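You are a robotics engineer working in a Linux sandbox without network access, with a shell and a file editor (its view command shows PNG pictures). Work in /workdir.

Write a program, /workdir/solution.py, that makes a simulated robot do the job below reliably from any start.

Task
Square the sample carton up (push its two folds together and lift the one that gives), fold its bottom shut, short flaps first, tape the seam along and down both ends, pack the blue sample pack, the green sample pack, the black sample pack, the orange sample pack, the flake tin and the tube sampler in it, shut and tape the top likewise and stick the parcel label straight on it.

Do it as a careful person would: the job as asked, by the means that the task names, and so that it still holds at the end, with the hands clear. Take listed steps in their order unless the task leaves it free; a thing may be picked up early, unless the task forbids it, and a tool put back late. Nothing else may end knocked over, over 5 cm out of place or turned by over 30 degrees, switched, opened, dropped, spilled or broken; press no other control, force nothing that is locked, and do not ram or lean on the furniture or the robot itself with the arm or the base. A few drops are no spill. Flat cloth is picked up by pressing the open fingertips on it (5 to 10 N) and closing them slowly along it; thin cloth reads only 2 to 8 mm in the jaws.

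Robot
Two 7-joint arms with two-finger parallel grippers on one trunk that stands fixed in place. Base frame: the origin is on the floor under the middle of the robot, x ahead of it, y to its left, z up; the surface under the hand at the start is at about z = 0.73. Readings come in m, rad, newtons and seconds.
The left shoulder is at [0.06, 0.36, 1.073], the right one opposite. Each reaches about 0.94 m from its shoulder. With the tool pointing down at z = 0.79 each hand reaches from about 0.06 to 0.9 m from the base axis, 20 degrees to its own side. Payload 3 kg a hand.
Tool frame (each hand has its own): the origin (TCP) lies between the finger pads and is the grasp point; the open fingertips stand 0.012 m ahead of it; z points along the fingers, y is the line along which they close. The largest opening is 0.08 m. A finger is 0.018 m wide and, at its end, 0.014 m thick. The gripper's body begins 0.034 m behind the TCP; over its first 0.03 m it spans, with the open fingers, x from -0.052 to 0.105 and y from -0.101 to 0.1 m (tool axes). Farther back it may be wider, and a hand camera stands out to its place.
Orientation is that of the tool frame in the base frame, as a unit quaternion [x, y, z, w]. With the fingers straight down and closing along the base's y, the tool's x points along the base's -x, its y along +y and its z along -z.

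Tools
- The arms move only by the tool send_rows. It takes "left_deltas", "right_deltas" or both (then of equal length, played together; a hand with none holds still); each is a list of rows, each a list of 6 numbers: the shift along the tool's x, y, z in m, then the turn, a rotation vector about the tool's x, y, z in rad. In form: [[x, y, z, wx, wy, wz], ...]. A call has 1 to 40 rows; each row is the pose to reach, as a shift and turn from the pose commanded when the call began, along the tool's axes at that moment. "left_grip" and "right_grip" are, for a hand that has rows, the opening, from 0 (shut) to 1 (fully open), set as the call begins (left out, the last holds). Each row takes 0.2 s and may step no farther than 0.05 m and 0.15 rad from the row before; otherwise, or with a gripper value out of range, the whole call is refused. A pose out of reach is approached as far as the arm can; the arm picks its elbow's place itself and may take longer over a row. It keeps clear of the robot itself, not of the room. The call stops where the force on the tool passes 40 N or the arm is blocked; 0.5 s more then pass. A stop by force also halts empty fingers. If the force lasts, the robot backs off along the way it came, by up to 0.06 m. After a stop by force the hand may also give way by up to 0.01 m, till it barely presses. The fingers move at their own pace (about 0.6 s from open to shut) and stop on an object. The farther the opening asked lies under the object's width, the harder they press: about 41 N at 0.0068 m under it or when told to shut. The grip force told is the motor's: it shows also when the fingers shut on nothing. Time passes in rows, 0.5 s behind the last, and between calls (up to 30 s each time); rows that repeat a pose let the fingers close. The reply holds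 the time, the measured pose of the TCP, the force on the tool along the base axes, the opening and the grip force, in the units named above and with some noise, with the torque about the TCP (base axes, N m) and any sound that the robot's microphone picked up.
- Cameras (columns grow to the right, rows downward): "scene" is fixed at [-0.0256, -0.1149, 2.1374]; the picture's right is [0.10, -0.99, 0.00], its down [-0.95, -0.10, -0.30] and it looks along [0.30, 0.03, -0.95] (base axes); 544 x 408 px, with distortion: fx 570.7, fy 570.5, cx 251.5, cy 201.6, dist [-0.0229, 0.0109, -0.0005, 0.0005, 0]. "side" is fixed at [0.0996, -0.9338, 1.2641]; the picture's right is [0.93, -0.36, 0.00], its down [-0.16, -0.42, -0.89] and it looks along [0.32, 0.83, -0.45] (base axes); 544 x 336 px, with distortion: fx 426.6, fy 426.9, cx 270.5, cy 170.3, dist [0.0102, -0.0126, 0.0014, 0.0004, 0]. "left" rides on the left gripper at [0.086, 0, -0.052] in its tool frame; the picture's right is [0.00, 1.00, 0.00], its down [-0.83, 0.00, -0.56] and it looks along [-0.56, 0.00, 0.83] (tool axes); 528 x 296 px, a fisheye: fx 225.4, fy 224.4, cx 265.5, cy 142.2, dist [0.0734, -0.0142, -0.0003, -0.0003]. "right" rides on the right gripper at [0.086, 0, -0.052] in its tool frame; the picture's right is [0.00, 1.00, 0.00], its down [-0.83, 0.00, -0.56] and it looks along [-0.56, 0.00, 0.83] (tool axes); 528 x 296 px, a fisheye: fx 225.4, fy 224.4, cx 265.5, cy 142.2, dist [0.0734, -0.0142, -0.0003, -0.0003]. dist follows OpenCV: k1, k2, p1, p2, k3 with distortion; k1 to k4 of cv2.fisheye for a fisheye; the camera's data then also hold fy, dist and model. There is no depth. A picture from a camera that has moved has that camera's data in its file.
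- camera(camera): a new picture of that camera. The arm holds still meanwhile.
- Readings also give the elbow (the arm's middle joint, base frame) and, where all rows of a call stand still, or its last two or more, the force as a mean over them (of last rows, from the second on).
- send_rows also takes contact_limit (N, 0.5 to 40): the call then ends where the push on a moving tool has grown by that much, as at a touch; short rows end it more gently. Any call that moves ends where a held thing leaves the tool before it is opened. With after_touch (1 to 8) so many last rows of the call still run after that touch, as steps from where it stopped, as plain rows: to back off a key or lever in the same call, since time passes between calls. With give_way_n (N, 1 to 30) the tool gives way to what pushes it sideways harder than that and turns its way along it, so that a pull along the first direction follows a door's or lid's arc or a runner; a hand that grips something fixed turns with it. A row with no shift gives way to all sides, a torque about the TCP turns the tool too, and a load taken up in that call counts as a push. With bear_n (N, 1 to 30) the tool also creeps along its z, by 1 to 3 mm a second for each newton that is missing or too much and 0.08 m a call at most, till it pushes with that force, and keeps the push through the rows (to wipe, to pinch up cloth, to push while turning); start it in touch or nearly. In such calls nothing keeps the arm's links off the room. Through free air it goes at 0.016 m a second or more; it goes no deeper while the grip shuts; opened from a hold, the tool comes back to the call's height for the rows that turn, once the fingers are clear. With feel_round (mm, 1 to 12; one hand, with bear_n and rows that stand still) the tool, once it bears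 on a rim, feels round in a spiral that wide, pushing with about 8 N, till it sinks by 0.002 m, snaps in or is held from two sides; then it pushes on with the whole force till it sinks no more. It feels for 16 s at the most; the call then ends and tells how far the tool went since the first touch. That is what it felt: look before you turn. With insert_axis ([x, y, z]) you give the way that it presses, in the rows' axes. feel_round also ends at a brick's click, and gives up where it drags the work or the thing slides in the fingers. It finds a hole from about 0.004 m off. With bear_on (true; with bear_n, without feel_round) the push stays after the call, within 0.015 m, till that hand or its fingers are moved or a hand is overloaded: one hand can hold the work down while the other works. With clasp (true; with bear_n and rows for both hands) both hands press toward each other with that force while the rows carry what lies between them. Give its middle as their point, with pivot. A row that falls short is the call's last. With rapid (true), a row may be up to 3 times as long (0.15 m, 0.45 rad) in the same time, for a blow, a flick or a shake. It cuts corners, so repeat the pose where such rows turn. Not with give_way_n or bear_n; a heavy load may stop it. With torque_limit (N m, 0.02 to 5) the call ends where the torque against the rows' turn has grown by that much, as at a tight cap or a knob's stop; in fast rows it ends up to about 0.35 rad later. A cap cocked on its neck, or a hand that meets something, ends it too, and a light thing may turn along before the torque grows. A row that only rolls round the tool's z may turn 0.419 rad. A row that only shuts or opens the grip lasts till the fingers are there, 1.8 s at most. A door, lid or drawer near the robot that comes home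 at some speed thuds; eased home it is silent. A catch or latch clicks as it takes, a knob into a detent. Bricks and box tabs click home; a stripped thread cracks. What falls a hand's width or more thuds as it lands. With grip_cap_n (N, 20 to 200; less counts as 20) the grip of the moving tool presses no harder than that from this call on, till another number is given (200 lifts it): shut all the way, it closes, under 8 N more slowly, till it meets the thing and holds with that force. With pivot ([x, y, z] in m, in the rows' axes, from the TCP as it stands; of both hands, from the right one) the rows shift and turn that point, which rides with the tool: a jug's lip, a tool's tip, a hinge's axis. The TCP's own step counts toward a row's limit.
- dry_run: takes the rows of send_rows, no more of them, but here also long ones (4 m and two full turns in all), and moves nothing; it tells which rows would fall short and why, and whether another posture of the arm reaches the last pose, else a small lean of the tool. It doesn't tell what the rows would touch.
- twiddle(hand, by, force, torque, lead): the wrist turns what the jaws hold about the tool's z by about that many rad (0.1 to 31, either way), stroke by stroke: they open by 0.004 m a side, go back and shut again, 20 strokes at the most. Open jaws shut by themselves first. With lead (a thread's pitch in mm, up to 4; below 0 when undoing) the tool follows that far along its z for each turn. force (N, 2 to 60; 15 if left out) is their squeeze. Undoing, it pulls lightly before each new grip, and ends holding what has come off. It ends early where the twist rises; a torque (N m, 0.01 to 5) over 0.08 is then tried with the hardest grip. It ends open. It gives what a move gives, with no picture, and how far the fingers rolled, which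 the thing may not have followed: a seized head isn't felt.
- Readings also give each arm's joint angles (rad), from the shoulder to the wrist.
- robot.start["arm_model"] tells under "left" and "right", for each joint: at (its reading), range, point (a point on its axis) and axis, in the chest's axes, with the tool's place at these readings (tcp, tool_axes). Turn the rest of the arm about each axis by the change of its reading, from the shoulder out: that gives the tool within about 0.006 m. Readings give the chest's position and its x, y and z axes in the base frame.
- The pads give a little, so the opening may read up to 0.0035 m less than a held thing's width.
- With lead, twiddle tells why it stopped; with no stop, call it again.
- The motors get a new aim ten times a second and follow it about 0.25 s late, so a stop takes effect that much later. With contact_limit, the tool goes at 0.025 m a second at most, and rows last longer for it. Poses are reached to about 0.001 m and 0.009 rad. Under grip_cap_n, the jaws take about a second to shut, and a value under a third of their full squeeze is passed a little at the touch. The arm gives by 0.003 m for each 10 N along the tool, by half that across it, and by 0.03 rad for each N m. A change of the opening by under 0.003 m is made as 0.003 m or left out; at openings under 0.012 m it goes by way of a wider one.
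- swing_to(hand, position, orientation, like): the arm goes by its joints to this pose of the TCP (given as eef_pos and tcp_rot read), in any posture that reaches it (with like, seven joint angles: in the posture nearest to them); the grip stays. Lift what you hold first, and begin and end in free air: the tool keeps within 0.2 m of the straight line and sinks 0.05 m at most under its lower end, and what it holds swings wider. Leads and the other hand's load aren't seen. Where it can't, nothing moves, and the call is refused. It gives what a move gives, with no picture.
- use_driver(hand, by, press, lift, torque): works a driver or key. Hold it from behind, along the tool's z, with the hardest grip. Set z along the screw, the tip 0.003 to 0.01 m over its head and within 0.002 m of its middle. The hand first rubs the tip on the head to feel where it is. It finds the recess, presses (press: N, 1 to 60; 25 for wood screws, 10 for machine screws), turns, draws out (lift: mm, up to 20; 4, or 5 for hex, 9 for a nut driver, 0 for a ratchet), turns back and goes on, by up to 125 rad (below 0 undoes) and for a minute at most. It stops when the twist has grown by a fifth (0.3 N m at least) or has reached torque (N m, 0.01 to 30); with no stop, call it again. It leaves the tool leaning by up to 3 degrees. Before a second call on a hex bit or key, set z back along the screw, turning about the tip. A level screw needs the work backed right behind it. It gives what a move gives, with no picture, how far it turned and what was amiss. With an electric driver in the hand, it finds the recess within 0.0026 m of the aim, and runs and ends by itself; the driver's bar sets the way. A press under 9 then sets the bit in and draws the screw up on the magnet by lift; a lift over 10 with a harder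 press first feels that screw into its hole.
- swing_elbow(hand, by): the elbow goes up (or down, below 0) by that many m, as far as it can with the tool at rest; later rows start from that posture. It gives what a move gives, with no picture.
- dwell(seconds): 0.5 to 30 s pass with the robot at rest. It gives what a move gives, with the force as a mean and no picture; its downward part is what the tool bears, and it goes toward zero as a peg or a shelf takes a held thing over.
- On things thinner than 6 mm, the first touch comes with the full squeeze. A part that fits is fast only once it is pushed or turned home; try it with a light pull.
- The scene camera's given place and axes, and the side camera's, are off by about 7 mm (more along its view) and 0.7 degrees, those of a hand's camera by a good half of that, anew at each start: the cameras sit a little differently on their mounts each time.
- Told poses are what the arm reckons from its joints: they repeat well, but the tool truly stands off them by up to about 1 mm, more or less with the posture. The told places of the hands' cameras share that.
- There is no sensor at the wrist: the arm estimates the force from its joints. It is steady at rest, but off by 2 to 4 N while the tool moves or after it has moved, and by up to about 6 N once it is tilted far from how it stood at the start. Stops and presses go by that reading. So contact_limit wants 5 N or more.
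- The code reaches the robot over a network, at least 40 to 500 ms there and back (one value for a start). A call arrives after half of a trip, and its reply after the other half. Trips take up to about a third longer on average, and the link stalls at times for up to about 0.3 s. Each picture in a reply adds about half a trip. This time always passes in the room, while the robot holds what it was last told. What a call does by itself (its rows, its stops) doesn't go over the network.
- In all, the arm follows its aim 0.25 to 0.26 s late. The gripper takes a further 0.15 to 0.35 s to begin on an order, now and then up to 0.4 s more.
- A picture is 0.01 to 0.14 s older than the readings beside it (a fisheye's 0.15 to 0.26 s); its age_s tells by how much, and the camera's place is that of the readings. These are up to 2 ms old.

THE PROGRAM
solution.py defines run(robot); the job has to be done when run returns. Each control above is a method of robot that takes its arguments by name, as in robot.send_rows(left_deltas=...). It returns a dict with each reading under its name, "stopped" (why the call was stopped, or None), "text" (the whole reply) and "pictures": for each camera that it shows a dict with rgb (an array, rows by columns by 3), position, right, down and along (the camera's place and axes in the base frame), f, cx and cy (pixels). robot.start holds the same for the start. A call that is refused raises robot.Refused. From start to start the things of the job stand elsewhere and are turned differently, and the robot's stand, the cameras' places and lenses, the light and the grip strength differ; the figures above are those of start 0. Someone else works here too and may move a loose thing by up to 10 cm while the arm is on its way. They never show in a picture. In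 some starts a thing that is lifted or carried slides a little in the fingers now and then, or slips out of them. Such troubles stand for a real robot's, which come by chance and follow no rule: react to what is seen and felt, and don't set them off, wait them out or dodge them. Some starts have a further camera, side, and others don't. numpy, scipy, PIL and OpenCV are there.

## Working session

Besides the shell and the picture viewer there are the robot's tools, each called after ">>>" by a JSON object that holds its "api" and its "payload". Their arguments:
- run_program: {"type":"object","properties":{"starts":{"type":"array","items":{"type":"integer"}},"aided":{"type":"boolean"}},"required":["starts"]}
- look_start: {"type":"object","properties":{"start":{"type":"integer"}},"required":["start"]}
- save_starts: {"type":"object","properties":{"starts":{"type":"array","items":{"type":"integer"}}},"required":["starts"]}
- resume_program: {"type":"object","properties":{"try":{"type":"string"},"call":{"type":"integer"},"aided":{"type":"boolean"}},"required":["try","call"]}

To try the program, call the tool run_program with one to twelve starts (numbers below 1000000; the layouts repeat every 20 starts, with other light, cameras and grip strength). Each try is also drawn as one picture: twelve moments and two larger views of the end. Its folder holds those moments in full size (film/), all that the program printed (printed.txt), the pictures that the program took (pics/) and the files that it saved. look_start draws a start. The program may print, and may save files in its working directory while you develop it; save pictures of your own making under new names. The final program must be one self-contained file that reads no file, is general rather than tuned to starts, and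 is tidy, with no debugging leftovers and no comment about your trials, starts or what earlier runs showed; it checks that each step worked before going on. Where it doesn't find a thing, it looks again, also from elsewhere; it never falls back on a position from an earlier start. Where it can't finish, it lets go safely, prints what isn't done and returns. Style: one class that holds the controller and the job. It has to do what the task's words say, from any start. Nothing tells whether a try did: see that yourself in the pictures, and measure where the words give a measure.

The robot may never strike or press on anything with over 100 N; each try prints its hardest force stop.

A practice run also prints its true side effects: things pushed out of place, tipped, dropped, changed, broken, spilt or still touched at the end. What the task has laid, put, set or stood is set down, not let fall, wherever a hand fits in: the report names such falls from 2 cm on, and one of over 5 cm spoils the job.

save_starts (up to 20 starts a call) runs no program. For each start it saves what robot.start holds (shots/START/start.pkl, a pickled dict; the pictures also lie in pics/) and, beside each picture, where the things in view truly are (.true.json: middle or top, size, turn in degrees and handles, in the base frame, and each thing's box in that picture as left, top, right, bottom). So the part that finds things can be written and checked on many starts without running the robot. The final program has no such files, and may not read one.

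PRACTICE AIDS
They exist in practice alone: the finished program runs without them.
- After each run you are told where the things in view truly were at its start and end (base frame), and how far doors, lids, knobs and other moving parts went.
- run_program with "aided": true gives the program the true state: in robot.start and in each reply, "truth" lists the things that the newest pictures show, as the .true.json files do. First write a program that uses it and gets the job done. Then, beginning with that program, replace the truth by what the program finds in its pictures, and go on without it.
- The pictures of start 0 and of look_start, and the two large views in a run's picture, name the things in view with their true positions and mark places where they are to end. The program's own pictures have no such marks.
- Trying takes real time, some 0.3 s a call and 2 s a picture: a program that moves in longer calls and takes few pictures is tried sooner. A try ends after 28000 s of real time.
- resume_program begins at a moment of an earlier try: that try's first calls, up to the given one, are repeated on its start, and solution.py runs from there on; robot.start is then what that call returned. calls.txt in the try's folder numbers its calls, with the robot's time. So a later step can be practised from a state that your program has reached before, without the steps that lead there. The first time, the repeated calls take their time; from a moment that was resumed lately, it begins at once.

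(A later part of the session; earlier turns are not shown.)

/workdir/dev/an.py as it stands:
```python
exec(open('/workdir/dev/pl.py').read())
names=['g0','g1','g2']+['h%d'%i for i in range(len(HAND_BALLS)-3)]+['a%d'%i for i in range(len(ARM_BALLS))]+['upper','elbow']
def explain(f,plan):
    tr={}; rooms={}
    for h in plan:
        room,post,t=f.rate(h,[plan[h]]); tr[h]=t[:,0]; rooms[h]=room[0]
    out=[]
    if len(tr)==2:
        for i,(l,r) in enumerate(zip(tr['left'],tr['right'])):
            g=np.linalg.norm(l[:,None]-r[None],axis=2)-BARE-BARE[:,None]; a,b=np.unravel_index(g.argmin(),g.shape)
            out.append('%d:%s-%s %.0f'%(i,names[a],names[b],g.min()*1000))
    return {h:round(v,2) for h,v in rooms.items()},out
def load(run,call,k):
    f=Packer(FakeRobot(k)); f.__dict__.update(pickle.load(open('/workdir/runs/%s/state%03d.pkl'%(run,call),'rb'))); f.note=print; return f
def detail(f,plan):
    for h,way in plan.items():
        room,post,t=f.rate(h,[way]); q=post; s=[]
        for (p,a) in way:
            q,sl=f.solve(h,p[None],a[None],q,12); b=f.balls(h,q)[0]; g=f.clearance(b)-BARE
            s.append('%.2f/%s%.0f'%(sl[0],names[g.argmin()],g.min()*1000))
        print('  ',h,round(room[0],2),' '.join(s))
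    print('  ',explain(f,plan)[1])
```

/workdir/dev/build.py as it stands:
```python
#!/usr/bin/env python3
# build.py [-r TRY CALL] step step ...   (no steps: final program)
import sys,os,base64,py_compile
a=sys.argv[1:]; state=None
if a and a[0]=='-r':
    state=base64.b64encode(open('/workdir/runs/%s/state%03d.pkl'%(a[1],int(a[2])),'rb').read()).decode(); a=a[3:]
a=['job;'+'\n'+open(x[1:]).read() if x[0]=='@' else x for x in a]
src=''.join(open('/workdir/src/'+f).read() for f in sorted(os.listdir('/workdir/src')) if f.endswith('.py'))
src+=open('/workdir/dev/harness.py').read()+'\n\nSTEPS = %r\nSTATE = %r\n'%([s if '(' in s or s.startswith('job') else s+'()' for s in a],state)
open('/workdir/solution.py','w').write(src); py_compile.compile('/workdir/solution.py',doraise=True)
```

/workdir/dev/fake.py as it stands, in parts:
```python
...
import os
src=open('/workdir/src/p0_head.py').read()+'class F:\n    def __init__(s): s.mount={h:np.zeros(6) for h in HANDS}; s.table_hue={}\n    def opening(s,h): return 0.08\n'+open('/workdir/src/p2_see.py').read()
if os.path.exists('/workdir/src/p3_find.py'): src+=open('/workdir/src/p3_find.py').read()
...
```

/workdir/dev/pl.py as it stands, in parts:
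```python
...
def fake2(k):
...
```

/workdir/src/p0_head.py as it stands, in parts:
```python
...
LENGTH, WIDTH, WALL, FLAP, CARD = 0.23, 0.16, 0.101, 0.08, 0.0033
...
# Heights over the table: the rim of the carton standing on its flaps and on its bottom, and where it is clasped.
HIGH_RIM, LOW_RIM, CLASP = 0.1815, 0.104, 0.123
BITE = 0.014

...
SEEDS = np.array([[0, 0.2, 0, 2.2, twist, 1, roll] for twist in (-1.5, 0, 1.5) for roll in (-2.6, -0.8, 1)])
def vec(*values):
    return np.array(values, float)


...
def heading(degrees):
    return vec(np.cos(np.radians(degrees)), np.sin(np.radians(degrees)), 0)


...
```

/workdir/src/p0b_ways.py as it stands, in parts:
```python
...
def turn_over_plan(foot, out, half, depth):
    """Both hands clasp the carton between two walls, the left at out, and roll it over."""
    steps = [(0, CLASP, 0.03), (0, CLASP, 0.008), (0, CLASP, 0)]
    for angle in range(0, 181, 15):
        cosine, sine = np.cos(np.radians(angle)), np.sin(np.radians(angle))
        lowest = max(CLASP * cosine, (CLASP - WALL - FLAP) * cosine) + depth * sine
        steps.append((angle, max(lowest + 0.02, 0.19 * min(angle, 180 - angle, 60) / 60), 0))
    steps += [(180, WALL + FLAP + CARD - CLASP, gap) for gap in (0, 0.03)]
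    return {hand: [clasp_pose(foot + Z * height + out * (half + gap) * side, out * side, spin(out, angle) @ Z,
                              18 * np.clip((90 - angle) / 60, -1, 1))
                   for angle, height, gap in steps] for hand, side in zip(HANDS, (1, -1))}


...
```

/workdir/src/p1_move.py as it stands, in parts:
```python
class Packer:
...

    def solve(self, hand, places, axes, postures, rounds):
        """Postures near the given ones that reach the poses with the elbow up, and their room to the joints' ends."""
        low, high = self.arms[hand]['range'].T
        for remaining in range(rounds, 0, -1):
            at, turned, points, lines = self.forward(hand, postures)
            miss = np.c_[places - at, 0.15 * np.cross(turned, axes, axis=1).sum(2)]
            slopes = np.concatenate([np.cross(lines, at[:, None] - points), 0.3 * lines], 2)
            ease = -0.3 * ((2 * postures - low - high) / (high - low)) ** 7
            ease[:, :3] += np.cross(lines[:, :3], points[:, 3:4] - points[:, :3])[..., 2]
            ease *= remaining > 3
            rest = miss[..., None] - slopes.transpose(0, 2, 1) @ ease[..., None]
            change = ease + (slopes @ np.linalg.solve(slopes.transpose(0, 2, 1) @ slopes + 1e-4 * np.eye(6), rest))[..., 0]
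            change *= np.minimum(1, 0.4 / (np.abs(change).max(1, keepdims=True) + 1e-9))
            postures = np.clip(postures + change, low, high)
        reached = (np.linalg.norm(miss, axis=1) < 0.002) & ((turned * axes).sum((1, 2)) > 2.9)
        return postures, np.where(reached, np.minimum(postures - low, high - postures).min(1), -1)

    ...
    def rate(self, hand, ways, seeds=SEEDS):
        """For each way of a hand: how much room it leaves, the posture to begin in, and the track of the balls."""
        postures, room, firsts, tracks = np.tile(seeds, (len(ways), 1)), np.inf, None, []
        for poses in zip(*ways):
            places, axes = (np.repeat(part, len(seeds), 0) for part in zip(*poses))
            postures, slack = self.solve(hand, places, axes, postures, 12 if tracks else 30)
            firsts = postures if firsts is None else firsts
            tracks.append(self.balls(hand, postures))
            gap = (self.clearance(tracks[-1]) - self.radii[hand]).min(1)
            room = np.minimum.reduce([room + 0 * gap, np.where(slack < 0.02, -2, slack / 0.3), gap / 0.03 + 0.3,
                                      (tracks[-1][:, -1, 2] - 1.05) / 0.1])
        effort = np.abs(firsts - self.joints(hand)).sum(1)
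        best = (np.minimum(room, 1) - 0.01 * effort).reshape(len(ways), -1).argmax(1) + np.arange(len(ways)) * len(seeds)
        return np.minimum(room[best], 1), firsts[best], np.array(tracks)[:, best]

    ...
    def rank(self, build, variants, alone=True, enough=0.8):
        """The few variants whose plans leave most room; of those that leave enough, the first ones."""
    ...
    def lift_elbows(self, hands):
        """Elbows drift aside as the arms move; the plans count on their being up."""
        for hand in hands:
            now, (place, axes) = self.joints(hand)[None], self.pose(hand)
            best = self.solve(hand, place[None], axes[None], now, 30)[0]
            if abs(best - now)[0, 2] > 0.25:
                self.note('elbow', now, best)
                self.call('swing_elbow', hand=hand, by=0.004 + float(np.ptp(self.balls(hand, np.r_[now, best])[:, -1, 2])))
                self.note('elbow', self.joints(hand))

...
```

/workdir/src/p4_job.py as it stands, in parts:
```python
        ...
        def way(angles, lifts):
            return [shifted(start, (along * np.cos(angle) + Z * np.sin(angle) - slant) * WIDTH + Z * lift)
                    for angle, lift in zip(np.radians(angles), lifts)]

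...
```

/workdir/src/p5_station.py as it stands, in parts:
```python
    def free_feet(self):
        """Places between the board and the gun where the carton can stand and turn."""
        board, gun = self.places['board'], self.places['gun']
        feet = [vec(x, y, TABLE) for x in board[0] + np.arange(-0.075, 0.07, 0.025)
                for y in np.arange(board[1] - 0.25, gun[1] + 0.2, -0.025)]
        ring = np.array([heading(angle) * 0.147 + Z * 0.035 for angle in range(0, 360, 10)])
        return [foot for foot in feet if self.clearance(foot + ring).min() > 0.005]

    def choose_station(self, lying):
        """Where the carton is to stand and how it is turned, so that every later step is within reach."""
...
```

```bash
cd /workdir && python3 - <<'E'
s=open('src/p1_move.py').read()
s=s.replace('''    def solve(self, hand, places, axes, postures, rounds):
        """Postures near the given ones that reach the poses with the elbow up, and their room to the joints' ends."""
        low, high = self.arms[hand]['range'].T
        for remaining in range(rounds, 0, -1):''','''    def solve(self, hand, places, axes, postures, lift):
        """Postures near the given ones that reach the poses, with the elbow lifted or not, and their room to the joints' ends."""
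        low, high = self.arms[hand]['range'].T
        for remaining in range(30 if lift else 9, 0, -1):''')
s=s.replace("ease[:, :3] += np.cross(lines[:, :3], points[:, 3:4] - points[:, :3])[..., 2]","ease[:, :3] += lift * np.cross(lines[:, :3], points[:, 3:4] - points[:, :3])[..., 2]")
s=s.replace("ease = -0.3 * ((2 * postures - low - high) / (high - low)) ** 7","ease = -0.3 * ((2 * postures - low - high) / (high - low)) ** (7 if lift else 21)")
s=s.replace("self.solve(hand, places, axes, postures, 12 if tracks else 30)","self.solve(hand, places, axes, postures, seeds is SEEDS and not tracks)")
s=s.replace("self.solve(hand, place[None], axes[None], now, 30)","self.solve(hand, place[None], axes[None], now, True)")
open('src/p1_move.py','w').write(s)
s=open('src/p0b_ways.py').read()
s=s.replace("18 * np.clip((90 - angle) / 60, -1, 1))","np.interp(angle, (30, 150), (10, -13)))").replace("CLASP, 0.03)","CLASP, 0.025)").replace("for gap in (0, 0.03)]","for gap in (0, 0.025)]")
open('src/p0b_ways.py','w').write(s)
s=open('src/p0_head.py').read()
s=s.replace("0.1815, 0.104, 0.123\n","0.1815, 0.104, 0.121\n")
open('src/p0_head.py','w').write(s)
E
sed -i 's/q,12)/q,False)/' dev/an.py; cat > dev/an7.py <<'E'
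exec(open('/workdir/dev/an.py').read())
import sys
for k in map(int,sys.argv[1:]):
    f=fake2(k); print('=',k,end=' '); t=time.time()
    lying=f.lying.copy(); lying[:2]+=heading(lying[2])[:2]*0.05; lying[3]=90
    st=f.choose_station(lying)
    def build(foot, azimuth, quarter): return turn_over_plan(foot, heading(azimuth), *(vec(LENGTH, WIDTH) / 2 + CARD)[::-1 if quarter else 1])
    feet = sorted(f.free_feet(), key=lambda foot: np.linalg.norm(foot[:2] - st[:2]))
    f.rank(lambda *clasp: {hand: way[::3] for hand, way in build(*clasp).items()}, product(feet, (90, 80, 100), (0, 90)), enough=0.45)
    sys.stdout.flush()
E
python3 dev/an7.py 0 2 3 4 5 6 8 > /tmp/o1 & python3 dev/an7.py 9 12 13 15 17 18 > /tmp/o2; wait; cat /tmp/o1 /tmp/o2 | sed 's/array//g; s/  */ /g'
```

```text
= 0 stations 330 (([ 0.359, -0.056, 0.73 ]), 55) [1. 1. 1. 0.9 1. 0.4 0.5 1. 0.5 0.5 0.4 1. 1. 1. ]
rank (([ 0.434, -0.106, 0.73 ]), 100, 90) [0.367 0.309 0.288 0.253]
= 2 stations 297 (([ 0.346, -0.024, 0.73 ]), 55) [0.9 0.9 1. 1. 0.9 0.1 0.2 1. 0.4 0.7 0.2 1. 1. 1. ]
rank (([ 0.346, -0.099, 0.73 ]), 90, 90) [0.434 0.352 0.355 0.141]
= 3 stations 374 (([0.454, 0.01 , 0.73 ]), 40) [1. 1. 1. 1. 1. 0.7 0.7 1. 0.6 0.5 0.7 1. 1. 1. ]
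rank (([ 0.454, -0.04 , 0.73 ]), 90, 90) [0.682 0.801 0.803 0.845]
= 4 stations 264 (([ 0.387, -0.098, 0.73 ]), 50) [1. 1. 1. 0.9 1. 0.4 1. 1. 0.7 0.8 0.6 1. 1. 1. ]
rank (([ 0.387, -0.098, 0.73 ]), 80, 90) [0.319 0.29 0.273 0.203]
= 5 stations 385 (([ 0.329, -0.164, 0.73 ]), 55) [1. 1. 1. 1. 1. 0.1 0.8 1. 0.3 1. 0.1 1. 1. 0.7]
rank (([ 0.329, -0.164, 0.73 ]), 90, 90) [0.567 0.469 0.493 0.655]
= 6 stations 396 (([ 0.457, -0.063, 0.73 ]), 45) [1. 1. 1. 0.8 1. 0.7 1. 1. 0.7 0.9 0.3 1. 1. 0.9]
rank (([ 0.457, -0.138, 0.73 ]), 90, 90) [0.723 0.011 0.011 0.011]
= 8 stations 396 (([ 0.356, -0.053, 0.73 ]), 55) [1. 1. 1. 1. 1. 0.4 0.4 1. 0.5 0.5 0.4 1. 1. 0.8]
rank (([ 0.331, -0.078, 0.73 ]), 90, 90) [0.427 0.74 0.297 0.289]
= 9 stations 330 (([0.573, 0.029, 0.73 ]), 15) [0.7 0.7 1. 1. 1. 0.6 0.8 1. 1. 1. 0.8 1. 1. 1. ]
rank (([ 0.573, -0.046, 0.73 ]), 100, 90) [0.648 0.508 0.487 0.527]
= 12 stations 330 (([0.451, 0.013, 0.73 ]), 40) [1. 1. 1. 1. 1. 0.6 0.6 1. 0.6 0.5 0.7 1. 1. 1. ]
rank (([ 0.451, -0.037, 0.73 ]), 80, 90) [0.644 0.834 0.275 0.058]
= 13 stations 429 (([ 0.45 , -0.003, 0.73 ]), 40) [1. 1. 1. 1. 1. 0.7 0.7 0.6 0.5 0.5 0.5 1. 1. 1. ]
rank (([ 0.45 , -0.003, 0.73 ]), 80, 90) [1. 0.715 0.778 0.84 ]
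= 15 stations 330 (([0.47 , 0.006, 0.73 ]), 35) [1. 1. 1. 1. 0.9 0.7 0.9 1. 0.6 0.7 0.8 1. 1. 1. ]
rank (([0.47 , 0.006, 0.73 ]), 80, 90) [0.703 0.624 0.645 0.684]
= 17 stations 330 (([ 0.563, -0.063, 0.73 ]), 15) [1. 1. 1. 1. 0.7 0.7 1. 1. 1. 1. 1. 1. 1. 1. ]
rank (([ 0.563, -0.038, 0.73 ]), 90, 90) [0.634 0.778 0.696 0.663]
= 18 stations 330 (([ 0.518, -0.02 , 0.73 ]), 25) [1. 1. 1. 1. 0.8 1. 0.9 1. 0.9 1. 1. 1. 1. 1. ]
rank (([ 0.518, -0.02 , 0.73 ]), 90, 90) [0.492 0.658 0.533 0.614]
```

```bash
cd /workdir && ls && wc -l src/* dev/harness.py dev/build.py && cat src/p0_head.py
```

```text
__pycache__
dev
pics
runs
shots
solution.py
src
start0
v
  211 src/p0_head.py
  173 src/p0b_ways.py
  235 src/p1_move.py
  175 src/p2_see.py
  115 src/p3_find.py
  196 src/p4_job.py
  150 src/p4b_tape.py
   36 src/p5_station.py
   68 dev/harness.py
   10 dev/build.py
 1369 total
"""Set up, pack, tape and label the sample carton with two arms and their hand cameras."""
from contextlib import suppress
from functools import partial
from itertools import pairwise, product

import cv2
import numpy as np
from scipy.spatial.transform import Rotation

X, Y, Z = np.eye(3)
HANDS = ('left', 'right')
OUTWARD = {'left': Y, 'right': -Y}
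OTHER = {'left': 'right', 'right': 'left'}

# Sizes of the things of the job, in metres.
TABLE = 0.73
CLEAR = 1.08
LENGTH, WIDTH, WALL, FLAP, CARD = 0.23, 0.16, 0.101, 0.08, 0.0033
BOARD = (0.33, 0.22, 0.011)
FEEDER = 0.075
LABEL = (0.114, 0.076)
PACK = (0.103, 0.056, 0.023)

# The tape gun as it lies, from the middle of its handle (x forward, y toward its roll), and that point's height.
DISC, ROLLER, GRIP = np.array([[0.1305, 0.026, 0], [0.234, -0.033, 0], [0.044, 0, -0.002]])
GUN_LEVEL = 0.759
SEAT = (GRIP, np.diag([-1.0, 1, -1]))

# Heights over the table: the rim of the carton standing on its flaps and on its bottom, and where it is clasped.
HIGH_RIM, LOW_RIM, CLASP = 0.1815, 0.104, 0.121
BITE = 0.014

# Ways to lean on the carton: the turn from the seam, the lean and the camera's side.
FAR_END_HOLDS = [(180, 12, 1), (180, 12, -1), (180, 0, 1), (180, 0, -1), (180, 25, -1)]
NEAR_END_HOLDS = list(product((90, 45), (25,), (1, -1)))
FOLDS = list(product((1, -1), (1, -1), HANDS))
PINCHES = list(product(HANDS[::-1], (0, 25, -25), (1, -1), (180, 0)))

# Colours as log(red / green), log(blue / green), taken from those of the table top.
CARD_HUE, WHITE_HUE = (0.32, -0.19), (0.16, 0.06)
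GOODS = (('blue sample pack', PACK, (-0.2, 0.55)),
         ('green sample pack', PACK, (-0.42, -0.11)),
         ('black sample pack', PACK, None),
         ('orange sample pack', PACK, (0.72, -0.62)),
         ('flake tin', (0.08, 0.056, 0.024), WHITE_HUE),
         ('tube sampler', (0.106, 0.045, 0.033), WHITE_HUE))

# Tool frame: the fingertips' lead over the TCP, the hand camera's place and line of sight.
TIP = 0.012
EYE, SIGHT = np.array([0.086, 0.0, -0.052]), np.array([-0.56, 0.0, 0.828])

# Balls that fill the held gun and the hand (place in the tool frame, radius) and the forearm (back from the wrist, inward, radius).
HAND_BALLS = np.array([[-0.08, 0.026, 0, 0.06], [-0.175, -0.02, 0, 0.04], [0.08, 0, 0, 0.025]]
                      + [[0, y, -0.057, 0.023] for y in np.linspace(-0.08, 0.08, 7)]
                      + [[0, y, -0.085, 0.028] for y in np.linspace(-0.072, 0.072, 5)]
                      + [[-0.033, 0, -0.066, 0.022], [0.092, 0, -0.069, 0.022], [0, 0, -0.14, 0.048], [0, 0, -0.19, 0.05],
                         [0, 0, -0.24, 0.052]])
ARM_BALLS = np.array([[0, 0, 0.062], [0, 0.075, 0.068], [0.07, 0.085, 0.05], [0.13, 0.06, 0.05], [0.2, 0.02, 0.068],
                      [0.28, 0, 0.068]])
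LADEN = np.r_[HAND_BALLS[:, 3], ARM_BALLS[:, 2], 0.07, 0.085]
BARE = np.r_[-1, -1, -1, LADEN[3:]]
BOWS = np.array([0 * Z, Z, -X, X, Y, -Y, Z - X, Z + X, -1.5 * X]) * 0.15
SEEDS = np.array([[0, 0.2, 0, 2.2, twist, 1, roll] for twist in (-1.5, 0, 1.5) for roll in (-2.6, -0.8, 1)])


def vec(*values):
    return np.array(values, float)


def unit(v):
    return v / np.linalg.norm(v, axis=-1, keepdims=True)


def heading(degrees):
    return vec(np.cos(np.radians(degrees)), np.sin(np.radians(degrees)), 0)


def bearing(v):
    return np.degrees(np.arctan2(v[1], v[0]))


def wrap(angle, period=360):
    return (angle + period / 2) % period - period / 2


def spin(axis, degrees):
    return Rotation.from_rotvec(unit(axis) * np.radians(degrees)).as_matrix()


def rotvec(matrix):
    return Rotation.from_matrix(matrix).as_rotvec()


def frame(z, x):
    """Axes with the given z, and x as near to the given one as can be."""
    z = unit(z)
    x = unit(x - z * (x @ z))
    return np.column_stack([x, np.cross(z, x), z])


def lean(toward, degrees, camera):
    """A tool that points down, its wrist leaning to one side, its camera on the given side."""
    angle = np.radians(degrees)
    return frame(-Z * np.cos(angle) - toward * np.sin(angle), camera)


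def at_tips(point, axes):
    return point - axes[:, 2] * TIP, axes


def shifted(pose, shift):
    return pose[0] + shift, pose[1]


def carried(pose, pivot, turn, shift):
    """A pose that is turned about a point and then shifted."""
    return pivot + shift + turn @ (pose[0] - pivot), turn @ pose[1]


def filled(plan, step, turn):
    """A plan with so many poses put in between that no hand steps or turns by more than given."""
    rows = {hand: [] for hand in plan}
    for starts, ends in pairwise(zip(*plan.values())):
        legs = [(end[0] - start[0], rotvec(end[1] @ start[1].T)) for start, end in zip(starts, ends)]
        count = 1 + int(max(max(np.linalg.norm(shift) / step, np.linalg.norm(twist) / turn) for shift, twist in legs))
        for hand, start, (shift, twist) in zip(plan, starts, legs):
            rows[hand] += [carried(start, start[0], Rotation.from_rotvec(twist * part).as_matrix(), shift * part)
                           for part in np.arange(1, count + 1) / count]
    return rows


def portion(plan, first, last=None):
    return {hand: way[first:last] for hand, way in plan.items()}


def viewpoint(target, azimuth, tilt, distance):
    """A hand whose camera looks at the target from one side; at a tilt of -34 it looks straight down."""
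    axes = lean(heading(azimuth), tilt, heading(azimuth))
    return target - axes @ (SIGHT * distance + EYE), axes


def block(middle, axes, size):
    """A box as five rows: its middle, its three axes and its half sizes."""
    return np.array([middle, *axes, np.asarray(size) / 2])


def level_block(x, y, yaw, foot, size):
    along = heading(yaw)
    return block(vec(x, y, foot + size[2] / 2), (along, np.cross(Z, along), Z), size)


def carton_blocks(middle, along, across, up, corner, upper, lower):
    """The walls and flaps of the carton. Flap angles go round from the long side at -across."""
    slant = along * np.cos(np.radians(corner)) + across * np.sin(np.radians(corner))
    square = across * np.cos(np.radians(corner)) - along * np.sin(np.radians(corner))
    sides = ((along, -across, -slant * WIDTH, LENGTH), (slant, -square, along * LENGTH, WIDTH),
             (along, across, slant * WIDTH, LENGTH), (slant, square, -along * LENGTH, WIDTH))
    blocks = []
    for (run, out, offset, length), *angles in zip(sides, upper, lower):
        centre = middle + offset / 2
        blocks.append(block(centre + out * CARD / 2, (run, out, up), (length + CARD, CARD, WALL)))
        hinge = WALL / 2 - (CARD if length == WIDTH else 0)
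        for end, angle in zip((up, -up), np.radians(angles)):
            reach = end * np.cos(angle) - out * np.sin(angle)
            face = out * np.cos(angle) + end * np.sin(angle)
            blocks.append(block(centre + end * hinge + reach * FLAP / 2 + face * CARD / 2,
                                (run, face, reach), (length - CARD, CARD, FLAP)))
    return np.array(blocks)


def lying_carton(x, y, yaw, corner):
    """The carton on its long wall, whose middle is at x, y."""
    along, angle = heading(yaw), np.radians(corner)
    middle = vec(x, y, TABLE + CARD) + (along * np.cos(angle) + Z * np.sin(angle)) * WIDTH / 2
    return carton_blocks(middle, along, Z, np.cross(Z, along), corner, [0] * 4, [0] * 4)


def standing_carton(rim, x, y, yaw, corner, *flaps):
    along = heading(yaw)
    lower = [0 if rim == HIGH_RIM else 90] * 4
    return carton_blocks(vec(x, y, TABLE + rim - WALL / 2), along, np.cross(Z, along), Z, corner, flaps, lower)


def flat_blocks(foot, size):
    """The shape of a box of this size that lies at x, y with some turn."""
    return lambda x, y, yaw: level_block(x, y, yaw, foot, size)[None]


def gun_blocks(x, y, yaw):
    """The red parts of the tape gun as it lies: its handle, and the disc at x, y on its roll."""
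    handle = vec(x, y, 0) - spin(Z, yaw) @ (DISC - (0.007, 0, 0))
    return np.array([level_block(*handle[:2], yaw, GUN_LEVEL - 0.013, (0.1265, 0.0217, 0.026))]
                    + [level_block(x, y, turn, GUN_LEVEL + 0.021, (0.07, 0.0139, 0.002)) for turn in np.arange(8) * 22.5])


def leaflet_blocks(x, y, yaw, depth=0.002):
    """The leaflet, which leans back from its foot at x, y, and so much of the room behind it."""
    up = Z * np.cos(np.radians(27)) + heading(yaw) * np.sin(np.radians(27))
    back = np.cross(heading(yaw + 90), up)
    return block(vec(x, y, TABLE) + up * 0.1485 + back * depth / 2, (heading(yaw + 90), back, up), (0.42, depth, 0.297))[None]


def meets(eye, rays, blocks):
    """Which of the rays from the eye meet any of the blocks."""
    start = np.einsum('bij,bj->bi', blocks[:, 1:4], eye - blocks[:, 0])
    step = np.einsum('bij,nj->nbi', blocks[:, 1:4], rays) + 1e-12
    one, other = (-blocks[:, 4] - start) / step, (blocks[:, 4] - start) / step
    enter, leave = np.minimum(one, other).max(2), np.maximum(one, other).min(2)
    return ((enter < leave) & (leave > 0)).any(1)
```

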